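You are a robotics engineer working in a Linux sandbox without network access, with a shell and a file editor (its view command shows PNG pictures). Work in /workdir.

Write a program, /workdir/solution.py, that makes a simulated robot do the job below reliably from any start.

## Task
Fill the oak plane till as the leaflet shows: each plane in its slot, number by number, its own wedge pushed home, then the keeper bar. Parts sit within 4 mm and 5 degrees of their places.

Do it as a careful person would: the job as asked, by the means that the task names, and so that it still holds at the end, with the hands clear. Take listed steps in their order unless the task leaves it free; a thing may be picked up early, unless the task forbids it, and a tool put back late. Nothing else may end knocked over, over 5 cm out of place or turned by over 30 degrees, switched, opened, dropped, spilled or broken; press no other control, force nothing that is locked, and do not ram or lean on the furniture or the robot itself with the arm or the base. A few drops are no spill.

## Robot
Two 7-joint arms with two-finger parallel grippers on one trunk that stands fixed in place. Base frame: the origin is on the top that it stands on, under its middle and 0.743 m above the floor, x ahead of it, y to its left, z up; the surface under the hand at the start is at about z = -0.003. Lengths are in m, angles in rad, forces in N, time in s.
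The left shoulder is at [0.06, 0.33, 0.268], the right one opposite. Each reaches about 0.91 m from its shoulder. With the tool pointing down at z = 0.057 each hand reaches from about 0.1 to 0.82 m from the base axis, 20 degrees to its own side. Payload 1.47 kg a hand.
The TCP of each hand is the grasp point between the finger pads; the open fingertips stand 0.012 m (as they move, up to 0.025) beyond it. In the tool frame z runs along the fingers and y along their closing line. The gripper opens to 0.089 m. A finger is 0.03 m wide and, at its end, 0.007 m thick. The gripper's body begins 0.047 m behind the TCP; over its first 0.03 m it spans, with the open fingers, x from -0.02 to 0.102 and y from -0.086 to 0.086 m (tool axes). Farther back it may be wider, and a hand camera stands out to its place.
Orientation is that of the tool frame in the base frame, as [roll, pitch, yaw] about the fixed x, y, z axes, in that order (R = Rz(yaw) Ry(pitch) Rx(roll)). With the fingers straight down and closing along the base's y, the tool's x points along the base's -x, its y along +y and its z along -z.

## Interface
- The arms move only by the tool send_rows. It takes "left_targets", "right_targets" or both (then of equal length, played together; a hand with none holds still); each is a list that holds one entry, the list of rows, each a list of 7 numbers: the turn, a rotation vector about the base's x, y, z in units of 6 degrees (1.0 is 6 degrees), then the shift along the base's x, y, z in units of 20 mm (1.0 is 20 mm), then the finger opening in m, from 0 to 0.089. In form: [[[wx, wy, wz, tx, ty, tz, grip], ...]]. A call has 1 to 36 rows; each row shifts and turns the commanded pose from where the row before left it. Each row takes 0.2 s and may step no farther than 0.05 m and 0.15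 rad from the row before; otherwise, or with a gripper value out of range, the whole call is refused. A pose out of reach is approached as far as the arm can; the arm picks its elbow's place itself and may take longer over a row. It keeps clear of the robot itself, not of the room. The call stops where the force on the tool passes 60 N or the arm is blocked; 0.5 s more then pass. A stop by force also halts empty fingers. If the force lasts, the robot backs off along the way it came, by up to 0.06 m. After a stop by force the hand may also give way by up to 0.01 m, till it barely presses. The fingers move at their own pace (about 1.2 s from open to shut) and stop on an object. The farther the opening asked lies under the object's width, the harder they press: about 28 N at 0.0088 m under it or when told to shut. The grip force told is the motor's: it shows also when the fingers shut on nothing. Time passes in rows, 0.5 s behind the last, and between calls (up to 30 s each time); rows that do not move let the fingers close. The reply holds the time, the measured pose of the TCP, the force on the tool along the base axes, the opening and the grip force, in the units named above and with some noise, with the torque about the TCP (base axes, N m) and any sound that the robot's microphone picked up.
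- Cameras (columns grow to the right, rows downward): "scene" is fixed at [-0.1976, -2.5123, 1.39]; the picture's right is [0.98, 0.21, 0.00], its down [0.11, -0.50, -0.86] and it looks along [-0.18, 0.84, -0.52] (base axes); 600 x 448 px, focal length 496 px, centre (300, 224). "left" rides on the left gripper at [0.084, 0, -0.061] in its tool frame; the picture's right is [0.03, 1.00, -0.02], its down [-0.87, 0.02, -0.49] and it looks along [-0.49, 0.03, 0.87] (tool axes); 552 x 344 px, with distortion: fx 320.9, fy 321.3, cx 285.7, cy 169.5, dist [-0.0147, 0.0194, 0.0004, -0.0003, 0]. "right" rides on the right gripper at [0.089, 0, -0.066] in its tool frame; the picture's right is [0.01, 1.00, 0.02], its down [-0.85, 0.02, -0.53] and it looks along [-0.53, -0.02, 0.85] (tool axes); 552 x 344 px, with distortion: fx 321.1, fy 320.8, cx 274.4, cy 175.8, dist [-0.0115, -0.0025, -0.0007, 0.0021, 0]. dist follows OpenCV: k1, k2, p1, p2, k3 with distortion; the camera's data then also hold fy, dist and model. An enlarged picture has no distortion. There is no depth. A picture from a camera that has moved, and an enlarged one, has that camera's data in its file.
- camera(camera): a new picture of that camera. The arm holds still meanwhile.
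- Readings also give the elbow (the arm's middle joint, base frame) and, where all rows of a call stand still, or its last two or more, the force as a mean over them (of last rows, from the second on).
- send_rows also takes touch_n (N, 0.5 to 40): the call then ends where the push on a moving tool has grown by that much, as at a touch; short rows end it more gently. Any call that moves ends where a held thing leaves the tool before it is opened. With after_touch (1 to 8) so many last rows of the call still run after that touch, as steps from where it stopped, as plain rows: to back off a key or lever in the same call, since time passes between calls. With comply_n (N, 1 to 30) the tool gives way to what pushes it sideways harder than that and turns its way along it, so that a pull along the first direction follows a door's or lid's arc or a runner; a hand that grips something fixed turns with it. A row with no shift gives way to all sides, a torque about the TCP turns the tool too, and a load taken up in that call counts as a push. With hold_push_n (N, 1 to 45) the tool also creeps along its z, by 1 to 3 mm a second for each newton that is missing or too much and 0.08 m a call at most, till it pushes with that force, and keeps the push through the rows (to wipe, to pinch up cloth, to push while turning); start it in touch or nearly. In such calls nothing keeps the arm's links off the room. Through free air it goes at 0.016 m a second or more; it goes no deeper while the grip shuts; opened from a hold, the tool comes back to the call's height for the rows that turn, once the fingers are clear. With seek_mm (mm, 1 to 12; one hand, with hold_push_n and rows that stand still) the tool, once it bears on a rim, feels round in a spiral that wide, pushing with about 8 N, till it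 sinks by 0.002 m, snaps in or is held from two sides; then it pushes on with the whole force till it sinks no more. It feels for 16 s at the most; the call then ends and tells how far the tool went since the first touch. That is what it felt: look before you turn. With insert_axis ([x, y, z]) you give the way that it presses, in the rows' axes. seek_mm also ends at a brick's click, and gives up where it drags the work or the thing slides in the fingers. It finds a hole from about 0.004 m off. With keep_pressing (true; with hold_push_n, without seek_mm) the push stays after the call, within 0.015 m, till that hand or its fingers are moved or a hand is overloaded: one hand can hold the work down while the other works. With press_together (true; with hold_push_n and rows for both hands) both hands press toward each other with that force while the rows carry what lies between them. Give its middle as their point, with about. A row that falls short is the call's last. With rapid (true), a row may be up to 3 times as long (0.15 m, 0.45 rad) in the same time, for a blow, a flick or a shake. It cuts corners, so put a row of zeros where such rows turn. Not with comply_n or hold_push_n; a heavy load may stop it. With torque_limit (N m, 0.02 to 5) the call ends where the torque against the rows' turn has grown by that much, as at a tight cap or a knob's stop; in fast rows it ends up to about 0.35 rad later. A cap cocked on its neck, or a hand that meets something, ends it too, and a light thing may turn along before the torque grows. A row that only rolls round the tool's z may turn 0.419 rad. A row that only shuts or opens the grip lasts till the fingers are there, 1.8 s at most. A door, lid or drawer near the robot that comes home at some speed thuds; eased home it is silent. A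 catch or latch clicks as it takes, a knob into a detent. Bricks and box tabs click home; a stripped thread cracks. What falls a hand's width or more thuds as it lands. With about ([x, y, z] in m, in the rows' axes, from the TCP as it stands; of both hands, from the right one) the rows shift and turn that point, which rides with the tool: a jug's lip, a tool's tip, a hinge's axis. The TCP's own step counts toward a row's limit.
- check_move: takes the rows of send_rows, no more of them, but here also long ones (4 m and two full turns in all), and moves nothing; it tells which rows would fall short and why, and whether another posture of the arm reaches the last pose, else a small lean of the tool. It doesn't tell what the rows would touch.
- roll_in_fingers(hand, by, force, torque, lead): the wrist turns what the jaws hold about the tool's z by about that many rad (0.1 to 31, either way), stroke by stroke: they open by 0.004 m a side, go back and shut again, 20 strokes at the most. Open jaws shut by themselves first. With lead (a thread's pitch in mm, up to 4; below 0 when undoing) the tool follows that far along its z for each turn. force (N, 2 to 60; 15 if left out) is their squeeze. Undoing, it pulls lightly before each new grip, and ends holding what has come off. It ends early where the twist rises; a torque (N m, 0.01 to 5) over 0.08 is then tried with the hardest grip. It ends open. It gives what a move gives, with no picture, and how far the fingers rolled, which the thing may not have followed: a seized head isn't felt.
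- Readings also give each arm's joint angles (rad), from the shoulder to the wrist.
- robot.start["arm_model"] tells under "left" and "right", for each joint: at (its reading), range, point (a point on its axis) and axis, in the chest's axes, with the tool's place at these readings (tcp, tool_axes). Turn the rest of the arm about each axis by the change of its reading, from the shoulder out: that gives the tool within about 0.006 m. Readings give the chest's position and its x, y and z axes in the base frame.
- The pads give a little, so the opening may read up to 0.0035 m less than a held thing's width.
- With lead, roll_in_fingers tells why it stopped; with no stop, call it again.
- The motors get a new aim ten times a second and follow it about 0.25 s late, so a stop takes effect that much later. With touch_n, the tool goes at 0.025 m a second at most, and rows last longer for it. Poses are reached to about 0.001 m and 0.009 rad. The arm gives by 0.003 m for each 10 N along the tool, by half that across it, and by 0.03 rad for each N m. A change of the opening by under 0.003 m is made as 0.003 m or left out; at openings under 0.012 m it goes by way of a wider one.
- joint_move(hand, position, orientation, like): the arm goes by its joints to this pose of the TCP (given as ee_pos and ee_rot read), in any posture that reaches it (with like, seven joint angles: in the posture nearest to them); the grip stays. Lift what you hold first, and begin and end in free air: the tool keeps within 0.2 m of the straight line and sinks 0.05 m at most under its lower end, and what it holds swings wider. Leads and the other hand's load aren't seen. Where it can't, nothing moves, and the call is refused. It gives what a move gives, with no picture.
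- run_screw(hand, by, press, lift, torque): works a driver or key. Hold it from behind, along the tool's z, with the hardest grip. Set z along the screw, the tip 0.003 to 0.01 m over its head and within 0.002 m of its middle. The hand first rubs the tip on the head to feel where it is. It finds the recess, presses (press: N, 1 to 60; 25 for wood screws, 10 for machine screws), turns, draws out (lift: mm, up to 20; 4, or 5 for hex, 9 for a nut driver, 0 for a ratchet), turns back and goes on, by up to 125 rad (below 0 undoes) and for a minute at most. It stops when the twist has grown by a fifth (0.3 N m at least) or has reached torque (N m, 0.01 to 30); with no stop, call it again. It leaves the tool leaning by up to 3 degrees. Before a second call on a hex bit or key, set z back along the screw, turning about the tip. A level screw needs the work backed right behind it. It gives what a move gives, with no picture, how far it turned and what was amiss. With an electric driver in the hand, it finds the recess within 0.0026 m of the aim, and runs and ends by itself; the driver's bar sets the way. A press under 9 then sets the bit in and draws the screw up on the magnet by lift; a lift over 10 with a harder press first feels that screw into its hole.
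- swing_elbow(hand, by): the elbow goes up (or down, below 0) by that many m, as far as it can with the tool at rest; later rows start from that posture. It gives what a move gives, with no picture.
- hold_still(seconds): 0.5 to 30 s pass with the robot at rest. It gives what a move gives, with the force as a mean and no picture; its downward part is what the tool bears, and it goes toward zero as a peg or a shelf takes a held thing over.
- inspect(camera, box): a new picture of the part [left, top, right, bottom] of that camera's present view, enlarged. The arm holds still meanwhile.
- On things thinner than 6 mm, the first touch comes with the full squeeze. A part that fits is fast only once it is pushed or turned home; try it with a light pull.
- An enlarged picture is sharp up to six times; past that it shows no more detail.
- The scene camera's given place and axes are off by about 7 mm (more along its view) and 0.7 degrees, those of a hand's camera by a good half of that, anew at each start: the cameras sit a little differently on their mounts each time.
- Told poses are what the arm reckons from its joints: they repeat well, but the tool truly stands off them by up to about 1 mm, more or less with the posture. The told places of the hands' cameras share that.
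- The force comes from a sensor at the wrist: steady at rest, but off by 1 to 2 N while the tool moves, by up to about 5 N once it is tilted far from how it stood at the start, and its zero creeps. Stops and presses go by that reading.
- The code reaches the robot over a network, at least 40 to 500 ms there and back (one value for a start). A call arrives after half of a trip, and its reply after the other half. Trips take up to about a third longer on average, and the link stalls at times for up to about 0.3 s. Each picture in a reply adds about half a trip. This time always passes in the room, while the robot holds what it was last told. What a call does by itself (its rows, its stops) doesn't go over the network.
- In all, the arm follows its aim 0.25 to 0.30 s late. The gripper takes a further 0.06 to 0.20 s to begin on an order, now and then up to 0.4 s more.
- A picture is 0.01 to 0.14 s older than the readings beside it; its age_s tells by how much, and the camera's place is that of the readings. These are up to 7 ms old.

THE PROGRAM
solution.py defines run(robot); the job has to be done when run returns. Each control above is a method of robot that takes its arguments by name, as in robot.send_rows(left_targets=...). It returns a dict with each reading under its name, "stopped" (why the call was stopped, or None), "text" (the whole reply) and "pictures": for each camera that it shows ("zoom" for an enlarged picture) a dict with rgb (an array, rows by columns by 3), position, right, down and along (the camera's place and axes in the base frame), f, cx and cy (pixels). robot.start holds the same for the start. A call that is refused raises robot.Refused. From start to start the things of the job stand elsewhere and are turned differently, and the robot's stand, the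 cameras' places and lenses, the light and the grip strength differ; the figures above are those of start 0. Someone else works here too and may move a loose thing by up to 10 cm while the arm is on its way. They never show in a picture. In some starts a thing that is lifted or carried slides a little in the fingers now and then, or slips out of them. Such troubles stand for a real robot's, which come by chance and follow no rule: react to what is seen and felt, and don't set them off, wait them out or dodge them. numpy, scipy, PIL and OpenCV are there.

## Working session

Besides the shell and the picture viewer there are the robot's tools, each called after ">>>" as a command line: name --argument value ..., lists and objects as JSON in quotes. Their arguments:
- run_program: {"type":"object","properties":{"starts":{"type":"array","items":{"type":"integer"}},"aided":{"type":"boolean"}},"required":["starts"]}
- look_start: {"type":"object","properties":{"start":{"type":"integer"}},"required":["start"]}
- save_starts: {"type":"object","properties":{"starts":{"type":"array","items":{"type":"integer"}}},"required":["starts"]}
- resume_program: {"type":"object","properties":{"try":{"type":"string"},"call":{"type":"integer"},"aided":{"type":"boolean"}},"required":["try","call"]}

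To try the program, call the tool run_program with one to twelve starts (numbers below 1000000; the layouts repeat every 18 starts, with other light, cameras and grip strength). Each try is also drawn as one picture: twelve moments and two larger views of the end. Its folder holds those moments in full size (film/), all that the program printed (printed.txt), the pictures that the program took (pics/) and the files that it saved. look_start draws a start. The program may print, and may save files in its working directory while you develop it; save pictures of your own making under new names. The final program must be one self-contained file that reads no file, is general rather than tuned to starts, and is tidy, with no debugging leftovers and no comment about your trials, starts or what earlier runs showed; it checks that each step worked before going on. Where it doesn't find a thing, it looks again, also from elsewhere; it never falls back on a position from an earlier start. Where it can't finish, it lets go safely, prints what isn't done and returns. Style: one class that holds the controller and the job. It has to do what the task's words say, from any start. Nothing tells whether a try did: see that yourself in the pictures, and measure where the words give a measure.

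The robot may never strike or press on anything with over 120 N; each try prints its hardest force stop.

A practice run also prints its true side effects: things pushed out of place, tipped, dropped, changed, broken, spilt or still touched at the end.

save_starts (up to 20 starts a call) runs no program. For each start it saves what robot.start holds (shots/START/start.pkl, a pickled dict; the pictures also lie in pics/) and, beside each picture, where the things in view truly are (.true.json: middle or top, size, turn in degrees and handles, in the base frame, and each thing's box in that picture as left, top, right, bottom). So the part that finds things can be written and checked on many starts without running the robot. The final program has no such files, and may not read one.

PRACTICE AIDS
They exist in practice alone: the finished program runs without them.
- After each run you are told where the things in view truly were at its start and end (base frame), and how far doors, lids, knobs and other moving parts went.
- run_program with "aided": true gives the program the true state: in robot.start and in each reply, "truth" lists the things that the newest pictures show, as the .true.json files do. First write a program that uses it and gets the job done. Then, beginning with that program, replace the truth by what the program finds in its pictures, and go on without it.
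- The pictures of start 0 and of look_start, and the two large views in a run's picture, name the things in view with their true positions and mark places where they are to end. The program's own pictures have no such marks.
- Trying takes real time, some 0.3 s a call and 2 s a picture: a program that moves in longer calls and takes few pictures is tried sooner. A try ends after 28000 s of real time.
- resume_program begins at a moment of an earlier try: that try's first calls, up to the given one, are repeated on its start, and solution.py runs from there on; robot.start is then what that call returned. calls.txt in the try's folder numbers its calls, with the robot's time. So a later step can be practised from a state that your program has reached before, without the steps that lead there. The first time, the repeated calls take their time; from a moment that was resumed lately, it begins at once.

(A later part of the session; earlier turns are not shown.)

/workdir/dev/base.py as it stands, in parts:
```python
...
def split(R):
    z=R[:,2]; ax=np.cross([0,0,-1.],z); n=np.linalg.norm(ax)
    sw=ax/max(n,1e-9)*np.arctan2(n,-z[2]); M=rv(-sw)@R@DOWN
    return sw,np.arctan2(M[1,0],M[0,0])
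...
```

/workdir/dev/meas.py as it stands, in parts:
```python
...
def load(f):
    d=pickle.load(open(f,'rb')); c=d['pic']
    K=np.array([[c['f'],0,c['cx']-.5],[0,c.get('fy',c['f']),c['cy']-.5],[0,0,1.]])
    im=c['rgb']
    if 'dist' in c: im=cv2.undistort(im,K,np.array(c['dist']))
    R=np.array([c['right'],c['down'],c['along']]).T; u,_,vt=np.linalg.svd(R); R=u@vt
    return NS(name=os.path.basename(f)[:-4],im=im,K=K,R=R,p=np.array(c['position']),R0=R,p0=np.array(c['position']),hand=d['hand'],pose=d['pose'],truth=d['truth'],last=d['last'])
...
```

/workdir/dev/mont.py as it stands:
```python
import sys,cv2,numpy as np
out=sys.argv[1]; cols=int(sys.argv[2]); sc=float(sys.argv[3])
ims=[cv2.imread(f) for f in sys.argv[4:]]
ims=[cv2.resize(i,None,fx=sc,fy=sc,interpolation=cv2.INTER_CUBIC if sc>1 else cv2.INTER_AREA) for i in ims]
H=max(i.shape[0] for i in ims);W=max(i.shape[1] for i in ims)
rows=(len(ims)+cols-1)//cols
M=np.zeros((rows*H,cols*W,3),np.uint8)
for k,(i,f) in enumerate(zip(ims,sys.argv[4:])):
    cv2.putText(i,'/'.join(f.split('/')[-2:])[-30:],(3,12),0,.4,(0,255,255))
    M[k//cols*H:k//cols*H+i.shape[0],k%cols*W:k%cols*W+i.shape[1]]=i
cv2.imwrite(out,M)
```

View /workdir/pics/m1.png

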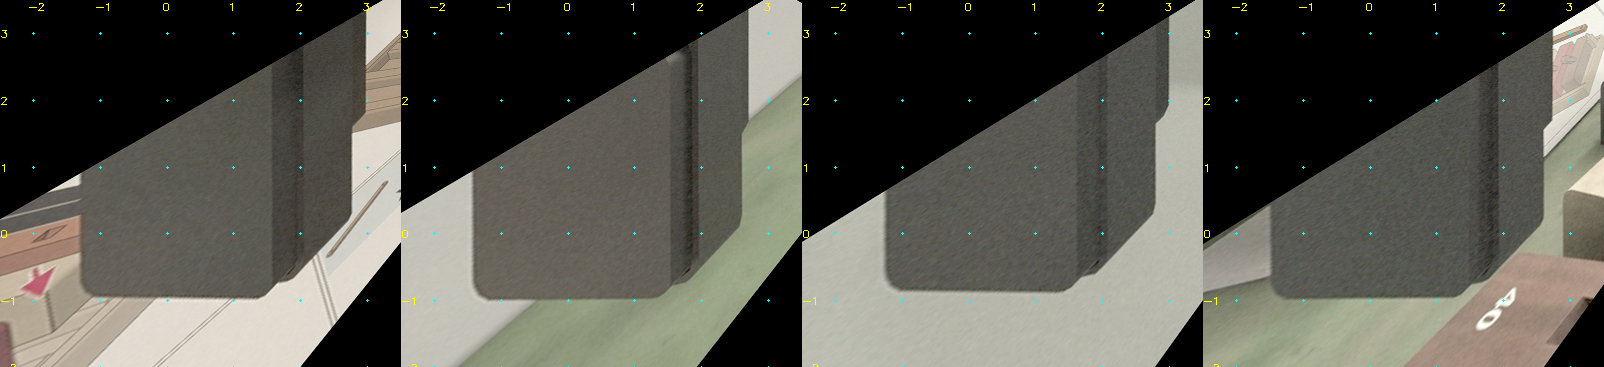

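```bash
mkdir -p /workdir/src && cd /workdir && cat > src/a_geometry.py <<'E'
"""Fills the oak plane till: the five planes, their wedges, then the keeper bar.

Things are found by fitting edge models of them to the pictures of the hand cameras. Poses are
4 x 4 matrices in the base frame. The drawings are in mm at nominal size; their common scale,
the height of the top and the errors of the cameras are measured anew at each start.
"""
import itertools
from types import SimpleNamespace as Record

import cv2
import numpy as np
from scipy.optimize import linear_sum_assignment
from scipy.spatial.transform import Rotation

MM = 0.001
DEG = np.pi / 180
HANDS = ("left", "right")
UP = np.array([0.0, 0.0, 1.0])
DOWN = np.diag([-1.0, 1.0, -1.0])
WIDE_OPEN = 0.089

# Planes: x runs from the heel, which bears the number, to the toe; z = 0 is the sole.
COLOURS = ("black", "orange", "cream", "red", "brown")
PLANE_WIDTHS = (20, 25, 30, 35, 40)
PLANE_HEIGHT = 68
MORTISE = (-24.0, -8.8)
BED_ANGLE = 55 * DEG

# Wedges: x runs from the middle of the head to the tip; z = 0 is the edge that lies on the bed.
WEDGE_WIDTHS = (8, 9.5, 11, 12.5, 14)
WEDGE_REACH = 108
HEAD_RADIUS = 11
HOME_DEPTH = 68

# Till: x runs from the numbered rail to the pins, y to the left; z = 0 is its foot.
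SLOT_X = 3.2
SLOT_Y = (108.0, 64.0, 15.0, -39.0, -98.0)
SLOT_FLOOR = 20
TILL_RIM = 42
POST_TOP = 88.7
PIN = (71.2, 128.8, 112)
KEEPER_HEIGHT = 14


# ---------------------------------------------------------------- geometry

def turn(vector):
    return cv2.Rodrigues(np.asarray(vector, float))[0]


def turn_of(matrix):
    return Rotation.from_matrix(matrix[:3, :3]).as_rotvec()


def frame(position=(0, 0, 0), rotation=np.eye(3)):
    pose = np.eye(4)
    pose[:3, :3] = rotation
    pose[:3, 3] = position
    return pose


def level(position, yaw):
    return frame(position, turn(yaw * UP))


def moved(pose, shift):
    return frame(pose[:3, 3] + shift, pose[:3, :3])


def inverse(pose):
    return np.linalg.inv(pose)


def apply(pose, points):
    return np.asarray(points) @ pose[:3, :3].T + pose[:3, 3]


def heading(pose):
    return np.arctan2(pose[1, 0], pose[0, 0])


def wrap(angle):
    return (angle + np.pi) % (2 * np.pi) - np.pi


def norm(vectors):
    return np.linalg.norm(vectors, axis=-1)


# ---------------------------------------------------------------- shapes

def rectangle(left, right, low, high):
    return [(left, low), (right, low), (right, high), (left, high)]


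def arc(x, y, radius, first, last, count):
    angles = np.linspace(first, last, count) * DEG
    return [(x + radius * np.cos(a), y + radius * np.sin(a)) for a in angles]


def prism(outline, axis, low, high):
    """A convex, anticlockwise outline drawn out along an axis.

    Gives its edges (two ends and the normals of the two faces) and its bounding planes.
    """
    corners = np.insert(np.array(outline, float), axis, 0, axis=1)
    sides = np.roll(outline, -1, axis=0) - np.array(outline)
    normals = np.insert(sides[:, ::-1] * [1, -1] / norm(sides)[:, None], axis, 0, axis=1)
    along = np.eye(3)[axis]
    low, high = sorted((low, high))
    edges = []
    for i, (a, b) in enumerate(zip(corners, np.roll(corners, -1, axis=0))):
        edges.append([a + low * along, b + low * along, normals[i], -along])
        edges.append([a + high * along, b + high * along, normals[i], along])
        edges.append([a + low * along, a + high * along, normals[i], normals[i - 1]])
    planes = np.vstack([np.c_[normals, (normals * corners).sum(1)], [*along, high], [*-along, -low]])
    return np.array(edges), planes


def box(x, y, z):
    return prism(rectangle(*sorted(x), *sorted(y)), 2, *z)


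def marking(outline, axis, height):
    """The rim of a hole in the face that lies at that height along the axis."""
    corners = np.insert(np.array(outline, float), axis, height, axis=1)
    normal = np.eye(3)[axis] * np.sign(height)
    return np.array([[a, b, normal, normal / 2] for a, b in zip(corners, np.roll(corners, -1, axis=0))])


def make_shape(prisms, markings=(), scale=1.0, step=10):
    """Joins prisms into a shape in metres: long lines, short edges and convex solids."""
    lines = np.concatenate([edges for edges, _ in prisms] + list(markings))
    pieces = []
    for a, b, first, second in lines:
        cuts = np.linspace(a, b, int(np.ceil(norm(b - a) / step)) + 1)
        pieces += [[p, q, first, second] for p, q in zip(cuts, cuts[1:])]
    edges = np.array(pieces)
    for _, planes in prisms:
        for out, back in ((2, 3), (3, 2)):
            beside = edges[:, :2].mean(1) + 0.3 * edges[:, out] - 0.05 * edges[:, back]
            edges = edges[(beside @ planes[:, :3].T > planes[:, 3]).any(1)]
    edges[:, :2] *= scale * MM
    lines[:, :2] *= scale * MM
    points = edges[:, :2].mean(1)
    low, high = lines[:, 0].min(0), lines[:, 0].max(0)
    return Record(edges=edges, lines=lines, points=points, middle=(low + high) / 2, size=high - low,
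                  solids=[planes * [1, 1, 1, scale * MM] for _, planes in prisms])


def till_shape(scale):
    rim, floor, neck = TILL_RIM, SLOT_FLOOR, TILL_RIM - 4
    front, back, side = SLOT_X - 96.4, SLOT_X + 96.4, 138
    prisms = [box((-114.3, 114.3), (-side, side), (0, floor)),
              prism([(-114.3, floor), (front, floor), (front, neck), (front - 2.5, rim), (-114.3, rim)],
                    1, -side, side),
              prism([(back, floor), (114.3, floor), (114.3, rim), (back + 2.5, rim), (back, neck)],
                    1, -side, side)]
    slots = [(y - width / 2 - 0.8, y + width / 2 + 0.8) for y, width in zip(SLOT_Y, PLANE_WIDTHS)]
    for right, left in zip([s[1] for s in slots] + [-side], [side] + [s[0] for s in slots]):
        outline = [(right, floor), (left, floor)]
        outline += [(left, rim)] if left == side else [(left, neck), (left - 2.5, rim)]
        outline += [(right, rim)] if right == -side else [(right + 2.5, rim), (right, neck)]
        prisms.append(prism(outline, 0, front, back))
    for sign in (1, -1):
        prisms.append(box((PIN[0] - 12, PIN[0] + 12), (sign * 121.8, sign * 136.3), (rim, POST_TOP)))
        prisms.append(prism(arc(PIN[0], sign * PIN[1], 4, 0, 336, 15), 2, POST_TOP, PIN[2] - 2.5))
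    floors = [marking(rectangle(front, back, *slot), 2, floor) for slot in slots]
    return make_shape(prisms, floors, scale, step=20)


def plane_shape(index, scale):
    half, slit, top = PLANE_WIDTHS[index] / 2, WEDGE_WIDTHS[index] / 2 + 0.55, PLANE_HEIGHT
    outline = [(-95, 0), (95, 0)] + arc(87, top - 8, 8, 0, 90, 5) + arc(-81, top - 14, 14, 90, 180, 5)
    holes = [marking(rectangle(*MORTISE, -slit, slit), 2, top)]
    holes += [marking(arc(20, 23, 10, 0, 315, 8), 1, y) for y in (half, -half)]
    return make_shape([prism(outline, 1, -half, half)], holes, scale, step=14)


def wedge_shape(index, scale):
    half = WEDGE_WIDTHS[index] / 2
    outlines = ([(25.3, 0), (WEDGE_REACH, 0), (WEDGE_REACH, 1.9), (25.3, 16.4)], rectangle(0, 25.3, 0, 11.4),
                arc(0, HEAD_RADIUS, HEAD_RADIUS, -90, 247.5, 16))
    return make_shape([prism(outline, 1, -half, half) for outline in outlines], scale=scale)


def keeper_shape(scale):
    outline = (arc(139, 8, 4, 0, 90, 5) + arc(-139, 8, 4, 90, 180, 5)
               + arc(-139, -8, 4, 180, 270, 5) + arc(139, -8, 4, 270, 360, 5))
    holes = [marking(arc(x, 0, 4.8, 0, 330, 12), 2, z)
             for x in (PIN[1], -PIN[1]) for z in (KEEPER_HEIGHT, -0.01)]
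    return make_shape([prism(outline, 2, 0, KEEPER_HEIGHT)], holes, scale, step=16)


def leaflet_shape():
    """The leaflet on its stand; x runs from its lower edge to the back."""
    return make_shape([prism([(0, 0), (193, 0), (135, 265)], 1, -210, 210)], step=30)


def fingertip(opening):
    """How far the fingertips stand beyond the TCP: the fingers swing on links."""
    return np.sqrt(0.055 ** 2 - (opening / 2 - 0.009) ** 2) - 0.030


FP = dict(a=0.5, b=1.8, c=7.5, px=15, pz=1, pr=2.5, hx=16, hz=0, hr=3)


def finger_shape(opening):
    """The front ends of the fingers in the tool frame: a pad on a plate, either side."""
    tip, gap = fingertip(opening) / MM, opening / MM / 2
    prisms = []
    g = Record(**FP)
    for half, end, radius, inner, outer in ((g.px, tip - g.pz, g.pr, g.a, g.b), (g.hx, tip - g.hz, g.hr, g.b, g.c)):
        outline = ([(-half, tip - 20), (half, tip - 20)] + arc(half - radius, end - radius, radius, 0, 90, 5)
                   + arc(radius - half, end - radius, radius, 90, 180, 5))
        prisms += [prism(outline, 1, sign * (gap + inner), sign * (gap + outer)) for sign in (1, -1)]
    shape = make_shape(prisms, step=4.1)
    shape.edges = shape.edges[shape.points[:, 2] > (tip - 19) * MM]
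    return shape


def finger_solids(opening):
    """Two boxes that cover the fingers in a picture."""
    tip, gap = fingertip(opening), opening / 2
    return [box((-0.017, 0.018), (sign * (gap - 0.0005), sign * (gap + thick)), (-0.07, end))[1]
            for sign in (1, -1) for thick, end in ((0.009, tip + 0.001), (0.016, tip - 0.010), (0.04, tip - 0.04))]


def clearance(points, solids):
    """How far each point lies outside the solids, or a little less; below zero inside."""
    return np.min([(points @ s[:, :3].T - s[:, 3]).max(-1) for s in solids], axis=0)


def hidden(points, eye, solids):
    """Which points have one of the solids between them and the eye."""
    blocked = np.zeros(len(points), bool)
    for planes in solids:
        near = points @ planes[:, :3].T - planes[:, 3] + 0.2 * MM
        far = eye @ planes[:, :3].T - planes[:, 3] + 0.2 * MM
        crossing = near / (near - far - 1e-12)
        enters = np.where(near > far, crossing, 0).max(1).clip(0, None)
        blocked |= enters < np.where(near <= far, crossing, 1).min(1).clip(None, 1)
    return blocked

E
cat > src/b_pictures.py <<'E'

# ---------------------------------------------------------------- pictures

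def project(view, points):
    """Pixels of points that are given in the camera's frame."""
    return points[..., :2] / np.maximum(points[..., 2:], 1e-3) * view.focal + view.centre


def in_picture(view, pixels):
    return ((pixels > 3) & (pixels < np.array(view.image.shape[1::-1]) - 4)).all(-1)


def sample(image, pixels):
    grid = pixels.reshape(-1, pixels.shape[-2], 2).astype(np.float32)
    values = cv2.remap(image, grid, None, cv2.INTER_LINEAR, borderMode=cv2.BORDER_REPLICATE)
    return values.reshape(pixels.shape[:-1] + image.shape[2:])


def unobstructed(view, points, screens):
    """Which points of the camera's frame are seen; screens are solids with their poses there."""
    seen = in_picture(view, project(view, points))
    for solids, pose in screens:
        back = inverse(pose)
        seen[seen] = ~hidden(apply(back, points[seen]), back[:3, 3], solids)
    return seen


def facing(edges, eye):
    """Which edges show from the eye: creases on the near side, rounded faces at their outline."""
    sides = np.einsum("ij,ikj->ik", eye - edges[:, :2].mean(1), edges[:, 2:]) > 0
    rounded = (edges[:, 2] * edges[:, 3]).sum(1) > 0.9
    return np.where(rounded, sides[:, 0] ^ sides[:, 1], sides.any(1))


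def visible_edges(view, shape, pose, screens):
    """The ends of the short edges that are seen of a shape at that pose in the camera's frame."""
    eye = inverse(pose)[:3, 3]
    ends = shape.edges[facing(shape.edges, eye), :2]
    pixels = project(view, apply(pose, ends))
    ends = ends[in_picture(view, pixels).all(1) & (norm(pixels[:, 1] - pixels[:, 0]) > 0.7)]
    ends = ends[~hidden(ends.mean(1), eye, shape.solids)]
    return ends[unobstructed(view, apply(pose, ends.reshape(-1, 3)), screens).reshape(-1, 2).all(1)]


def firmness(contrast):
    """From a relative change of colour per pixel to a belief in an edge, 0 to 1."""
    return contrast ** 2 / (contrast ** 2 + 0.035 ** 2)


def scan(view, pixels, reach):
    """Looks for edges of the picture across each short edge, up to reach pixels either way."""
    run = pixels[:, 1] - pixels[:, 0]
    normals = run[:, ::-1] * [-1, 1] / norm(run)[:, None]
    steps = np.arange(-np.ceil(reach) - 2, np.ceil(reach) + 3)
    along = np.linspace(0.1, 0.9, 7)[:, None, None]
    grid = pixels[:, :1, None] + run[:, None, None] * along + normals[:, None, None] * steps[:, None]
    profile = sample(view.image, grid).mean(1)
    slope = norm(profile[:, 2:] - profile[:, :-2]) / 2
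    before, here, after = slope[:, :-2], slope[:, 1:-1], slope[:, 2:]
    peak = (here > before) & (here >= after)
    offsets = steps[2:-2] + peak * 0.5 * (before - after) / np.minimum(before - 2 * here + after, -1e-6)
    return Record(normals=normals, offsets=offsets, lengths=norm(run), middles=pixels.mean(1),
                  belief=peak * firmness(here / (profile[:, 2:-2].mean(2) + 25)))


def best_shift(scans, slopes, random):
    """A random search for the change of parameters that lays most edges on edges of the pictures."""
    count = slopes[0].shape[1]
    tries = np.zeros((1, count))
    for width in (1.2, 0.4, 0.15):
        tries = np.repeat(tries, 600 // len(tries), axis=0)
        tries[1:] += width * random.standard_normal((len(tries) - 1, count))
        score, total = np.zeros(len(tries)), 0.0
        for found, slope in zip(scans, slopes):
            size = found.belief.shape[1]
            blur = max(0.8, 0.25 * width * np.median(norm(slope)))
            table = cv2.GaussianBlur(found.belief, (0, 1), blur) * blur * 2.5
            columns = np.rint(tries @ slope.T + size // 2).astype(int).clip(0, size - 1)
            weights = np.minimum(found.lengths, 12)
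            score += np.minimum(table, 1)[np.arange(len(slope)), columns] @ weights
            total += weights.sum()
        tries = tries[np.argsort(0.002 * (tries ** 2).sum(1) - score / total)[:12]]
    return tries[0]


def align(place, spread, reaches, searches=0):
    """Finds the parameters that lay shapes on their pictures.

    place(parameters) lists (view, shape, pose in the camera's frame, screens); spread is how far
    each parameter is expected to be off. Random searches come first, then one robust
    least-squares step for each reach, the distance in mm within which an edge is looked for.
    """
    spread = np.asarray(spread, float)
    basis = np.diag(spread)[spread > 0]
    state = np.zeros(len(basis))
    random = np.random.default_rng(0)
    for reach in [None] * searches + list(reaches):
        nudged = [place(state @ basis + 1e-3 * row) for row in basis]
        scans, slopes, rows = [], [], []
        for k, (view, shape, pose, screens) in enumerate(place(state @ basis)):
            ends = visible_edges(view, shape, pose, screens)
            if len(ends) < 3:
                continue
            points = apply(pose, ends)
            pixels = project(view, points)
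            motion = np.stack([project(view, apply(n[k][2], ends)).mean(1) - pixels.mean(1) for n in nudged], 1) * 1e3
            if reach is None:
                span = min(3 * np.sqrt((motion ** 2).sum((1, 2))).mean() + 2, 150)
            else:
                span = max(1.6, reach * MM * view.focal[0] / points[..., 2].mean())
            found = scan(view, pixels, span)
            scans.append(found)
            slopes.append((motion * found.normals[:, None]).sum(2))
            nearest = np.arange(len(ends)), (found.belief * np.exp(-(found.offsets / span) ** 2)).argmax(1)
            weights = found.belief[nearest] * np.minimum(found.lengths, 12) / 12
            rows.append(np.c_[found.offsets[nearest], weights, np.full(len(ends), span / 2)])
        if not scans:
            break
        if reach is None:
            state += best_shift(scans, slopes, random)
            continue
        slope, (offsets, weights, tolerance) = np.vstack(slopes), np.vstack(rows).T
        step = np.zeros_like(state)
        for _ in range(5):
            weighted = slope.T * weights / (1 + ((slope @ step - offsets) / tolerance) ** 2) ** 2
            step = np.linalg.solve(weighted @ slope + np.eye(len(state)), weighted @ offsets - state)
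        state += step
    return state @ basis


def support(placed, tolerance=1.0):
    """The share of the visible edges that the pictures show within tolerance mm, and their amount."""
    found_weight, total = 0.0, 0.0
    for view, shape, pose, screens in placed:
        points = apply(pose, visible_edges(view, shape, pose, screens))
        if len(points):
            span = max(1.0, tolerance * MM * view.focal[0] / points[..., 2].mean())
            found = scan(view, project(view, points), 2 * span)
            weights = np.minimum(found.lengths, 6) / 6
            found_weight += (found.belief * np.exp(-0.5 * (found.offsets / span) ** 2)).max(1) @ weights
            total += weights.sum()
    return found_weight / (total + 3), total


def prepare_search(view):
    """Adds the picture's straight lines and its belief in an edge in eight directions."""
    if hasattr(view, "segments"):
        return
    tone = np.log(view.image + 20)
    red, green, blue = cv2.split(tone)
    segments = [np.zeros((0, 2, 2))]
    for channel in (130 * (tone.mean(2) - 3.3), 128 + 300 * (red - green), 128 + 250 * (green - blue)):
        lines = cv2.createLineSegmentDetector(quant=1.0).detect(channel.clip(0, 255).astype(np.uint8))[0]
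        if lines is not None:
            segments.append(lines.reshape(-1, 2, 2))
    view.segments = np.concatenate(segments)
    smooth = cv2.GaussianBlur(view.image, (0, 0), 0.8)
    shade = 8 * (smooth.mean(2, keepdims=True) + 25)
    across, down = (cv2.Sobel(smooth, cv2.CV_32F, *order) / shade for order in ((1, 0), (0, 1)))
    slopes = [norm(np.cos(a) * across + np.sin(a) * down) for a in np.arange(8, dtype=np.float32) * np.pi / 8]
    view.edge_maps = np.array([cv2.dilate(firmness((slopes[k - 4] - slopes[k]).clip(0, None) / 1.5), np.ones((2, 2)))
                               for k in range(8)])


def poses_on_lines(view, camera, shape, rest, step):
    """Places (x, y, yaw) at which a long edge of a resting shape lies on a line of the picture."""
    rays = np.dstack([(view.segments - view.centre) / view.focal, np.ones((len(view.segments), 2))])
    rays = rays @ camera[:3, :3].T
    rays = rays[(rays[..., 2] < -0.3).all(1)]
    eye, places = camera[:3, 3], [np.zeros((0, 3))]
    lengths = norm(shape.lines[:, 1] - shape.lines[:, 0])
    for line in shape.lines[lengths > 0.8 * lengths.max()]:
        ends, normals = apply(rest, line[:2]), line[2:] @ rest[:3, :3].T
        length = norm((ends[1] - ends[0])[:2])
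        for pair in (rays, rays[:, ::-1]):
            hits = eye[:2] + pair[..., :2] * ((ends[:, 2] - eye[2]) / pair[..., 2])[..., None]
            hits = hits @ [1, 1j]
            seen = abs(hits[:, 1] - hits[:, 0])
            way = (hits[:, 1] - hits[:, 0]) / seen
            spin = way * length / ((ends[1] - ends[0]) @ [1, 1j, 0])
            toward = (eye @ [1, 1j, 0] - hits.mean(1)) / spin
            toward = np.c_[toward.real, toward.imag, np.full(len(toward), eye[2] - ends[0, 2])]
            keep = (seen > 0.3 * length) & (seen < 1.7 * length) & (toward @ normals.T > 0).any(1)
            slides = np.arange(-0.4 * length, 0.4 * length, step)
            origin = (hits.mean(1) - spin * (ends.mean(0) @ [1, 1j, 0]))[:, None] + way[:, None] * slides
            keep = keep[:, None] & (abs(slides) < abs(length - seen)[:, None] / 2 + 2 * step)
            places.append(np.c_[origin[keep].real, origin[keep].imag, np.angle(spin)[keep.nonzero()[0]]])
    return np.vstack(places)


def edge_votes(view, camera, shape, rest, places, free):
    """For each place (x, y, yaw) the edge belief summed over the shape's edges, and their number."""
    edges = shape.edges[(shape.edges[:, 2] * shape.edges[:, 3]).sum(1) < 0.9]
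    edges = edges[np.random.default_rng(0).permutation(len(edges))[:110]]
    ends = apply(rest, edges[:, :2]).astype(np.float32)
    normals = (edges[:, 2:] @ rest[:3, :3].T).astype(np.float32)
    spins = Rotation.from_euler("z", places[:, 2:]).as_matrix()
    eyes = np.einsum("nji,nj->ni", spins, camera[:3, 3] - places * [1, 1, 0]).astype(np.float32)
    to_camera = (camera[:3, :3].T @ spins).astype(np.float32)
    points = (ends.reshape(-1, 3) - eyes[:, None]) @ to_camera.transpose(0, 2, 1)
    pixels = project(view, points).reshape(len(places), -1, 2, 2)
    run, middle = pixels[:, :, 1] - pixels[:, :, 0], (pixels[:, :, 0] + pixels[:, :, 1]) / 2 + 0.5
    direction = np.rint(np.arctan2(run[..., 1], run[..., 0]) * 8 / np.pi).astype(int) % 8
    column = middle[..., 0].clip(0, free.shape[1] - 1).astype(int)
    row = middle[..., 1].clip(0, free.shape[0] - 1).astype(int)
    front = [eyes @ normals[:, k].T > (ends[:, 0] * normals[:, k]).sum(1) for k in (0, 1)]
    weights = (front[0] | front[1]) * free[row, column] * np.minimum(np.hypot(run[..., 0], run[..., 1]), 6) / 6
    return (view.edge_maps[direction, row, column] * weights).sum(1), weights.sum(1)

E
cat > dev/off.py <<'E'
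import sys,glob,os,pickle,time,json
os.environ['OMP_NUM_THREADS']='1';os.environ['OPENBLAS_NUM_THREADS']='1'
exec(''.join(open(f).read() for f in sorted(glob.glob('/workdir/src/*.py'))))
cv2.setNumThreads(1)
np.set_printoptions(precision=2,suppress=True,linewidth=200)
def loadview(f):
    d=pickle.load(open(f,'rb')); c=d['pic']
    focal=np.array([c['f'],c.get('fy',c['f'])],np.float32);centre=np.array([c['cx'],c['cy']],np.float32)-.5
    K=np.array([[focal[0],0,centre[0]],[0,focal[1],centre[1]],[0,0,1.]]); im=c['rgb'].astype(np.float32)
    if 'dist' in c:
        m=cv2.initUndistortRectifyMap(K,np.array(c['dist']),None,K,im.shape[1::-1],cv2.CV_32FC1); im=cv2.remap(im,*m,cv2.INTER_CUBIC,borderMode=cv2.BORDER_REPLICATE).clip(0,255)
    told=frame(c['position'],Rotation.from_matrix(np.array([c['right'],c['down'],c['along']]).T).as_matrix())
    return Record(name=os.path.basename(f)[:-4],image=cv2.GaussianBlur(im,(0,0),.7),focal=focal,centre=centre,told=told,hand=d['hand'],tool=frame(*d['pose']),truth=d['truth'],opening=d['last'][d['hand']+'_gripper_width'],last=d['last'])
def draw(placed,name=None,cols=3,sc=1):
    ims={}
    for v,m,T,occ in placed:
        if id(v) not in ims: ims[id(v)]=cv2.resize((255*(v.image[...,::-1]/255.)**.75).astype(np.uint8)[:344],None,fx=sc,fy=sc,interpolation=cv2.INTER_CUBIC)
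        for a,b in (project(v,apply(T,visible_edges(v,m,T,occ)))+.5)*sc-.5: cv2.line(ims[id(v)],tuple((a*16).astype(int)),tuple(((a+b)*8).astype(int)),(255,255,0),1,cv2.LINE_AA,4)
    L=[i[::-1,::-1] for i in ims.values()]
    if name: save(L,name,cols)
    return L
def save(L,name,cols=3):
    L=L+[L[0]*0]*(-len(L)%cols)
    cv2.imwrite(name,np.vstack([np.hstack(L[i:i+cols]) for i in range(0,len(L),cols)]))
def truth(T):
    s=(T['oak plane till']['size'][0]+T['oak plane till']['size'][1]+T['keeper bar']['size'][0]+T['red plane']['size'][0])/.9832
    z0=np.mean([T[n]['centre'][2]-.034*s for n in T if n.endswith('plane') and n.split()[0] in COLOURS]+[T['oak plane till']['centre'][2]-.056*s,T['oak plane till']['foot_top_z'][0],T['oak plane till']['foot_top_z'][1]-.112*s,T['keeper bar']['centre'][2]-.007*s]*3)
    P={}
    for n,o in T.items():
        c=np.array(o['centre']);a=o['yaw']*DEG
        if n=='oak plane till': P['till']=level([*c[:2],z0],a+np.pi/2)
        elif n=='leaflet': P[n]=level([*c[:2],z0],a+np.pi/2)@frame([-.0965,0,0])
        elif n.endswith('plane'): P[n]=level([*c[:2],z0],a+np.pi)
        elif n.endswith('wedge'): P[n]=level([*c[:2],c[2]-.0112*s],a+np.pi)@frame([-.0485*s,0,0])
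        else: P[n]=level([*c[:2],z0],a)
    return s,z0,P
E
cat > dev/t7.py <<'E'
from off import *
# camera errors from the things alone (true places), then the finger model that agrees with them on average
out=[]
for st in range(18):
    V={os.path.basename(f)[:-4]:loadview(f) for f in glob.glob(f'data/{st}/*.pkl') if '_' not in os.path.basename(f)}
    s,z0,P=truth(V['r4'].truth)
    for h in 'rl':
        things=[(till_shape(s),P['till'])]+[(plane_shape(i,s),P[c+' plane']) for i,c in enumerate(COLOURS)]+[(keeper_shape(s),P['keeper bar'])]
        views=[v for n,v in V.items() if n[0]==h and n[1]!='f']; fv=[V[h+'f0'],V[h+'f1']]
        def place(x):
            E=frame(x[3:6],turn(x[:3])); r=[]; Ts=[T@level([*x[6+3*i:8+3*i],0],x[8+3*i]) for i,(m,T) in enumerate(things)]
            for v in views:
                C=inverse(v.told@E); S=[(m.solids[:3],C@T) for (m,_),T in zip(things,Ts)]
                r+=[(v,things[i][0],C@Ts[i],[(finger_solids(.0888),C@v.tool)]+S[:i]+S[i+1:]) for i in range(len(things))]
            return r
        x=align(place,[.005]*3+[.003,.003,.007]+[.00002,.00002,.005]*7,[12,9,7,5,4,3,2,2,1.5])
        F=finger_shape(.0888)
        def pf(y): return [(v,F,inverse(v.told@frame(y[3:6],turn(x[:3]+y[:3])))@v.tool,[]) for v in fv]
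        y=align(pf,[0]*3+[.003,.003,.007],[2,1,.6,.4],searches=2)
        print(st,h,x[:6]*1e3,'fingers-things',(y[3:]-x[3:6])*1e3,'sup %.2f %.2f'%(support(place(x))[0],support(pf(y),.3)[0]))
        out.append((st,h,x[:6],y[3:]))
        if st in(0,5): draw(pf(y),f'pics/f{st}{h}.png',2)
pickle.dump(out,open('dev/cal18.pkl','wb'))
d=np.array([o[3]-o[2][3:] for o in out])*1e3; print(np.median(d,0),d.std(0),np.mean([o[3] for o in out],0)*1e3,np.std([o[2] for o in out],0)*1e3)
E
time python3 dev/t7.py; python3 dev/mont.py pics/m1.png 1 1 pics/f0r.png pics/f5r.png
```

```text
0 r [-3.31  1.91  1.18  2.45 -0.42 -2.41] fingers-things [ 0.12  0.17 -0.98] sup 0.72 0.83
0 l [  2.11  -3.16   7.7    2.82  -4.   -11.39] fingers-things [-0.44 -0.67 -0.71] sup 0.73 0.79
1 r [ 0.43 -0.01 -2.99 -2.19  2.35 -3.86] fingers-things [-0.39 -0.26  0.38] sup 0.72 0.83
1 l [-5.73  8.14 -3.98  0.88  0.66 -4.65] fingers-things [ 0.15 -0.62  0.03] sup 0.75 0.82
2 r [-0.73  1.42  1.99  1.57  1.67  4.39] fingers-things [ 1.35 -1.32 -0.89] sup 0.67 0.75
2 l [-0.95 -6.19 -0.98 -0.06 -5.65 10.48] fingers-things [-0.26 -1.03 -0.76] sup 0.77 0.77
3 r [ 4.44 -1.87  1.1  -2.78 -3.37 -5.98] fingers-things [-0.08 -0.54 -0.82] sup 0.72 0.82
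3 l [ 7.13 -4.85 -4.91  0.69 -5.21  7.53] fingers-things [-0.52  0.09 -0.45] sup 0.76 0.73
4 r [-0.52 -1.27  1.23  5.25 -4.93  1.46] fingers-things [0.67 0.98 0.01] sup 0.71 0.78
4 l [ 1.31  2.48  0.55 -1.23 -2.68 -4.74] fingers-things [ 0.72 -0.73 -1.15] sup 0.75 0.80
5 r [ 0.31  0.7  -0.33  5.04  2.21 -0.85] fingers-things [ 0.29 -1.16 -0.44] sup 0.66 0.81
5 l [ 1.93  1.68 -6.51 -1.87 -0.11  3.44] fingers-things [-0.7  -0.88 -1.1 ] sup 0.78 0.79
6 r [ 0.29 -1.04 -3.12  5.9  -0.54  6.25] fingers-things [-0.81 -0.36 -0.65] sup 0.74 0.82
6 l [ 2.28  8.8   0.07 -1.51  1.3  -4.78] fingers-things [ 0.64 -1.3  -0.69] sup 0.73 0.78
7 r [-1.73  0.3   0.21 -0.87 -0.33  5.06] fingers-things [-0.11  0.53 -0.74] sup 0.74 0.85
7 l [-0.64  9.54  3.17 -0.35 -1.7   5.39] fingers-things [ 0.5  -1.16 -0.7 ] sup 0.74 0.80
8 r [-5.56  0.13  3.53 -0.91 -1.52 -2.75] fingers-things [ 0.36  0.21 -1.  ] sup 0.69 0.83
8 l [ 2.44  0.25 -0.07 -2.51 -2.6   0.26] fingers-things [ 0.39 -0.81 -1.11] sup 0.75 0.81
9 r [ 0.05 11.   -3.72  3.2   0.29 -6.8 ] fingers-things [ 1.87  0.45 -1.32] sup 0.65 0.80
9 l [-1.38  4.19 -5.78  0.69 -1.73  0.95] fingers-things [-0.57 -0.58 -0.79] sup 0.77 0.76
10 r [-1.54  0.34 -1.17 -1.16 -1.09  1.54] fingers-things [ 0.2   0.11 -1.73] sup 0.71 0.83
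10 l [ -1.42  -2.72  -4.89   3.54  -8.97 -11.51] fingers-things [-0.47 -0.37 -1.13] sup 0.79 0.75
11 r [ 8.29  2.86 -4.06 -1.11 -3.28 -1.17] fingers-things [ 0.56 -0.85 -1.01] sup 0.71 0.82
11 l [ 0.97  2.09 -4.44 -0.91  0.44  1.66] fingers-things [ 0.38 -1.3  -1.08] sup 0.74 0.76
12 r [ 5.46 -7.15  8.42  0.89 -0.6  -0.81] fingers-things [-0.55 -1.77 -0.72] sup 0.69 0.81
12 l [ 2.66  4.33 -0.96 -1.05 -1.27  3.17] fingers-things [ 0.39  0.31 -0.95] sup 0.74 0.81
13 r [ 1.68 -0.58  1.45 -0.78 -0.05  0.87] fingers-things [-0.38 -0.36 -0.28] sup 0.68 0.81
13 l [-1.12  2.06 -1.28  4.07 -1.42  6.7 ] fingers-things [ 1.12 -0.77 -0.19] sup 0.78 0.73
14 r [  5.65 -11.63   8.15  -1.31   1.05  12.25] fingers-things [ 0.06 -1.55 -0.36] sup 0.71 0.77
14 l [-1.   -3.01  2.66 -1.91 -0.18 -6.38] fingers-things [-0.25 -0.32 -1.  ] sup 0.75 0.77
15 r [-3.99 -0.64  3.36  1.6  -0.91 -2.83] fingers-things [-0.57 -0.05 -1.45] sup 0.73 0.82
15 l [ 2.85  5.12  5.2  -0.76 -0.98 -1.78] fingers-things [-0.27 -0.3  -0.59] sup 0.73 0.72Traceback (most recent call last):
  File "/workdir/dev/t7.py", line 6, in <module>
    s,z0,P=truth(V['r4'].truth)
           ~~~~~^^^^^^^^^^^^^^^
  File "/workdir/dev/off.py", line 30, in truth
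    c=np.array(o['centre']);a=o['yaw']*DEG
                              ~^^^^^^^
KeyError: 'yaw'

real	3m23.270s
user	3m22.635s
sys	0m0.183s
```

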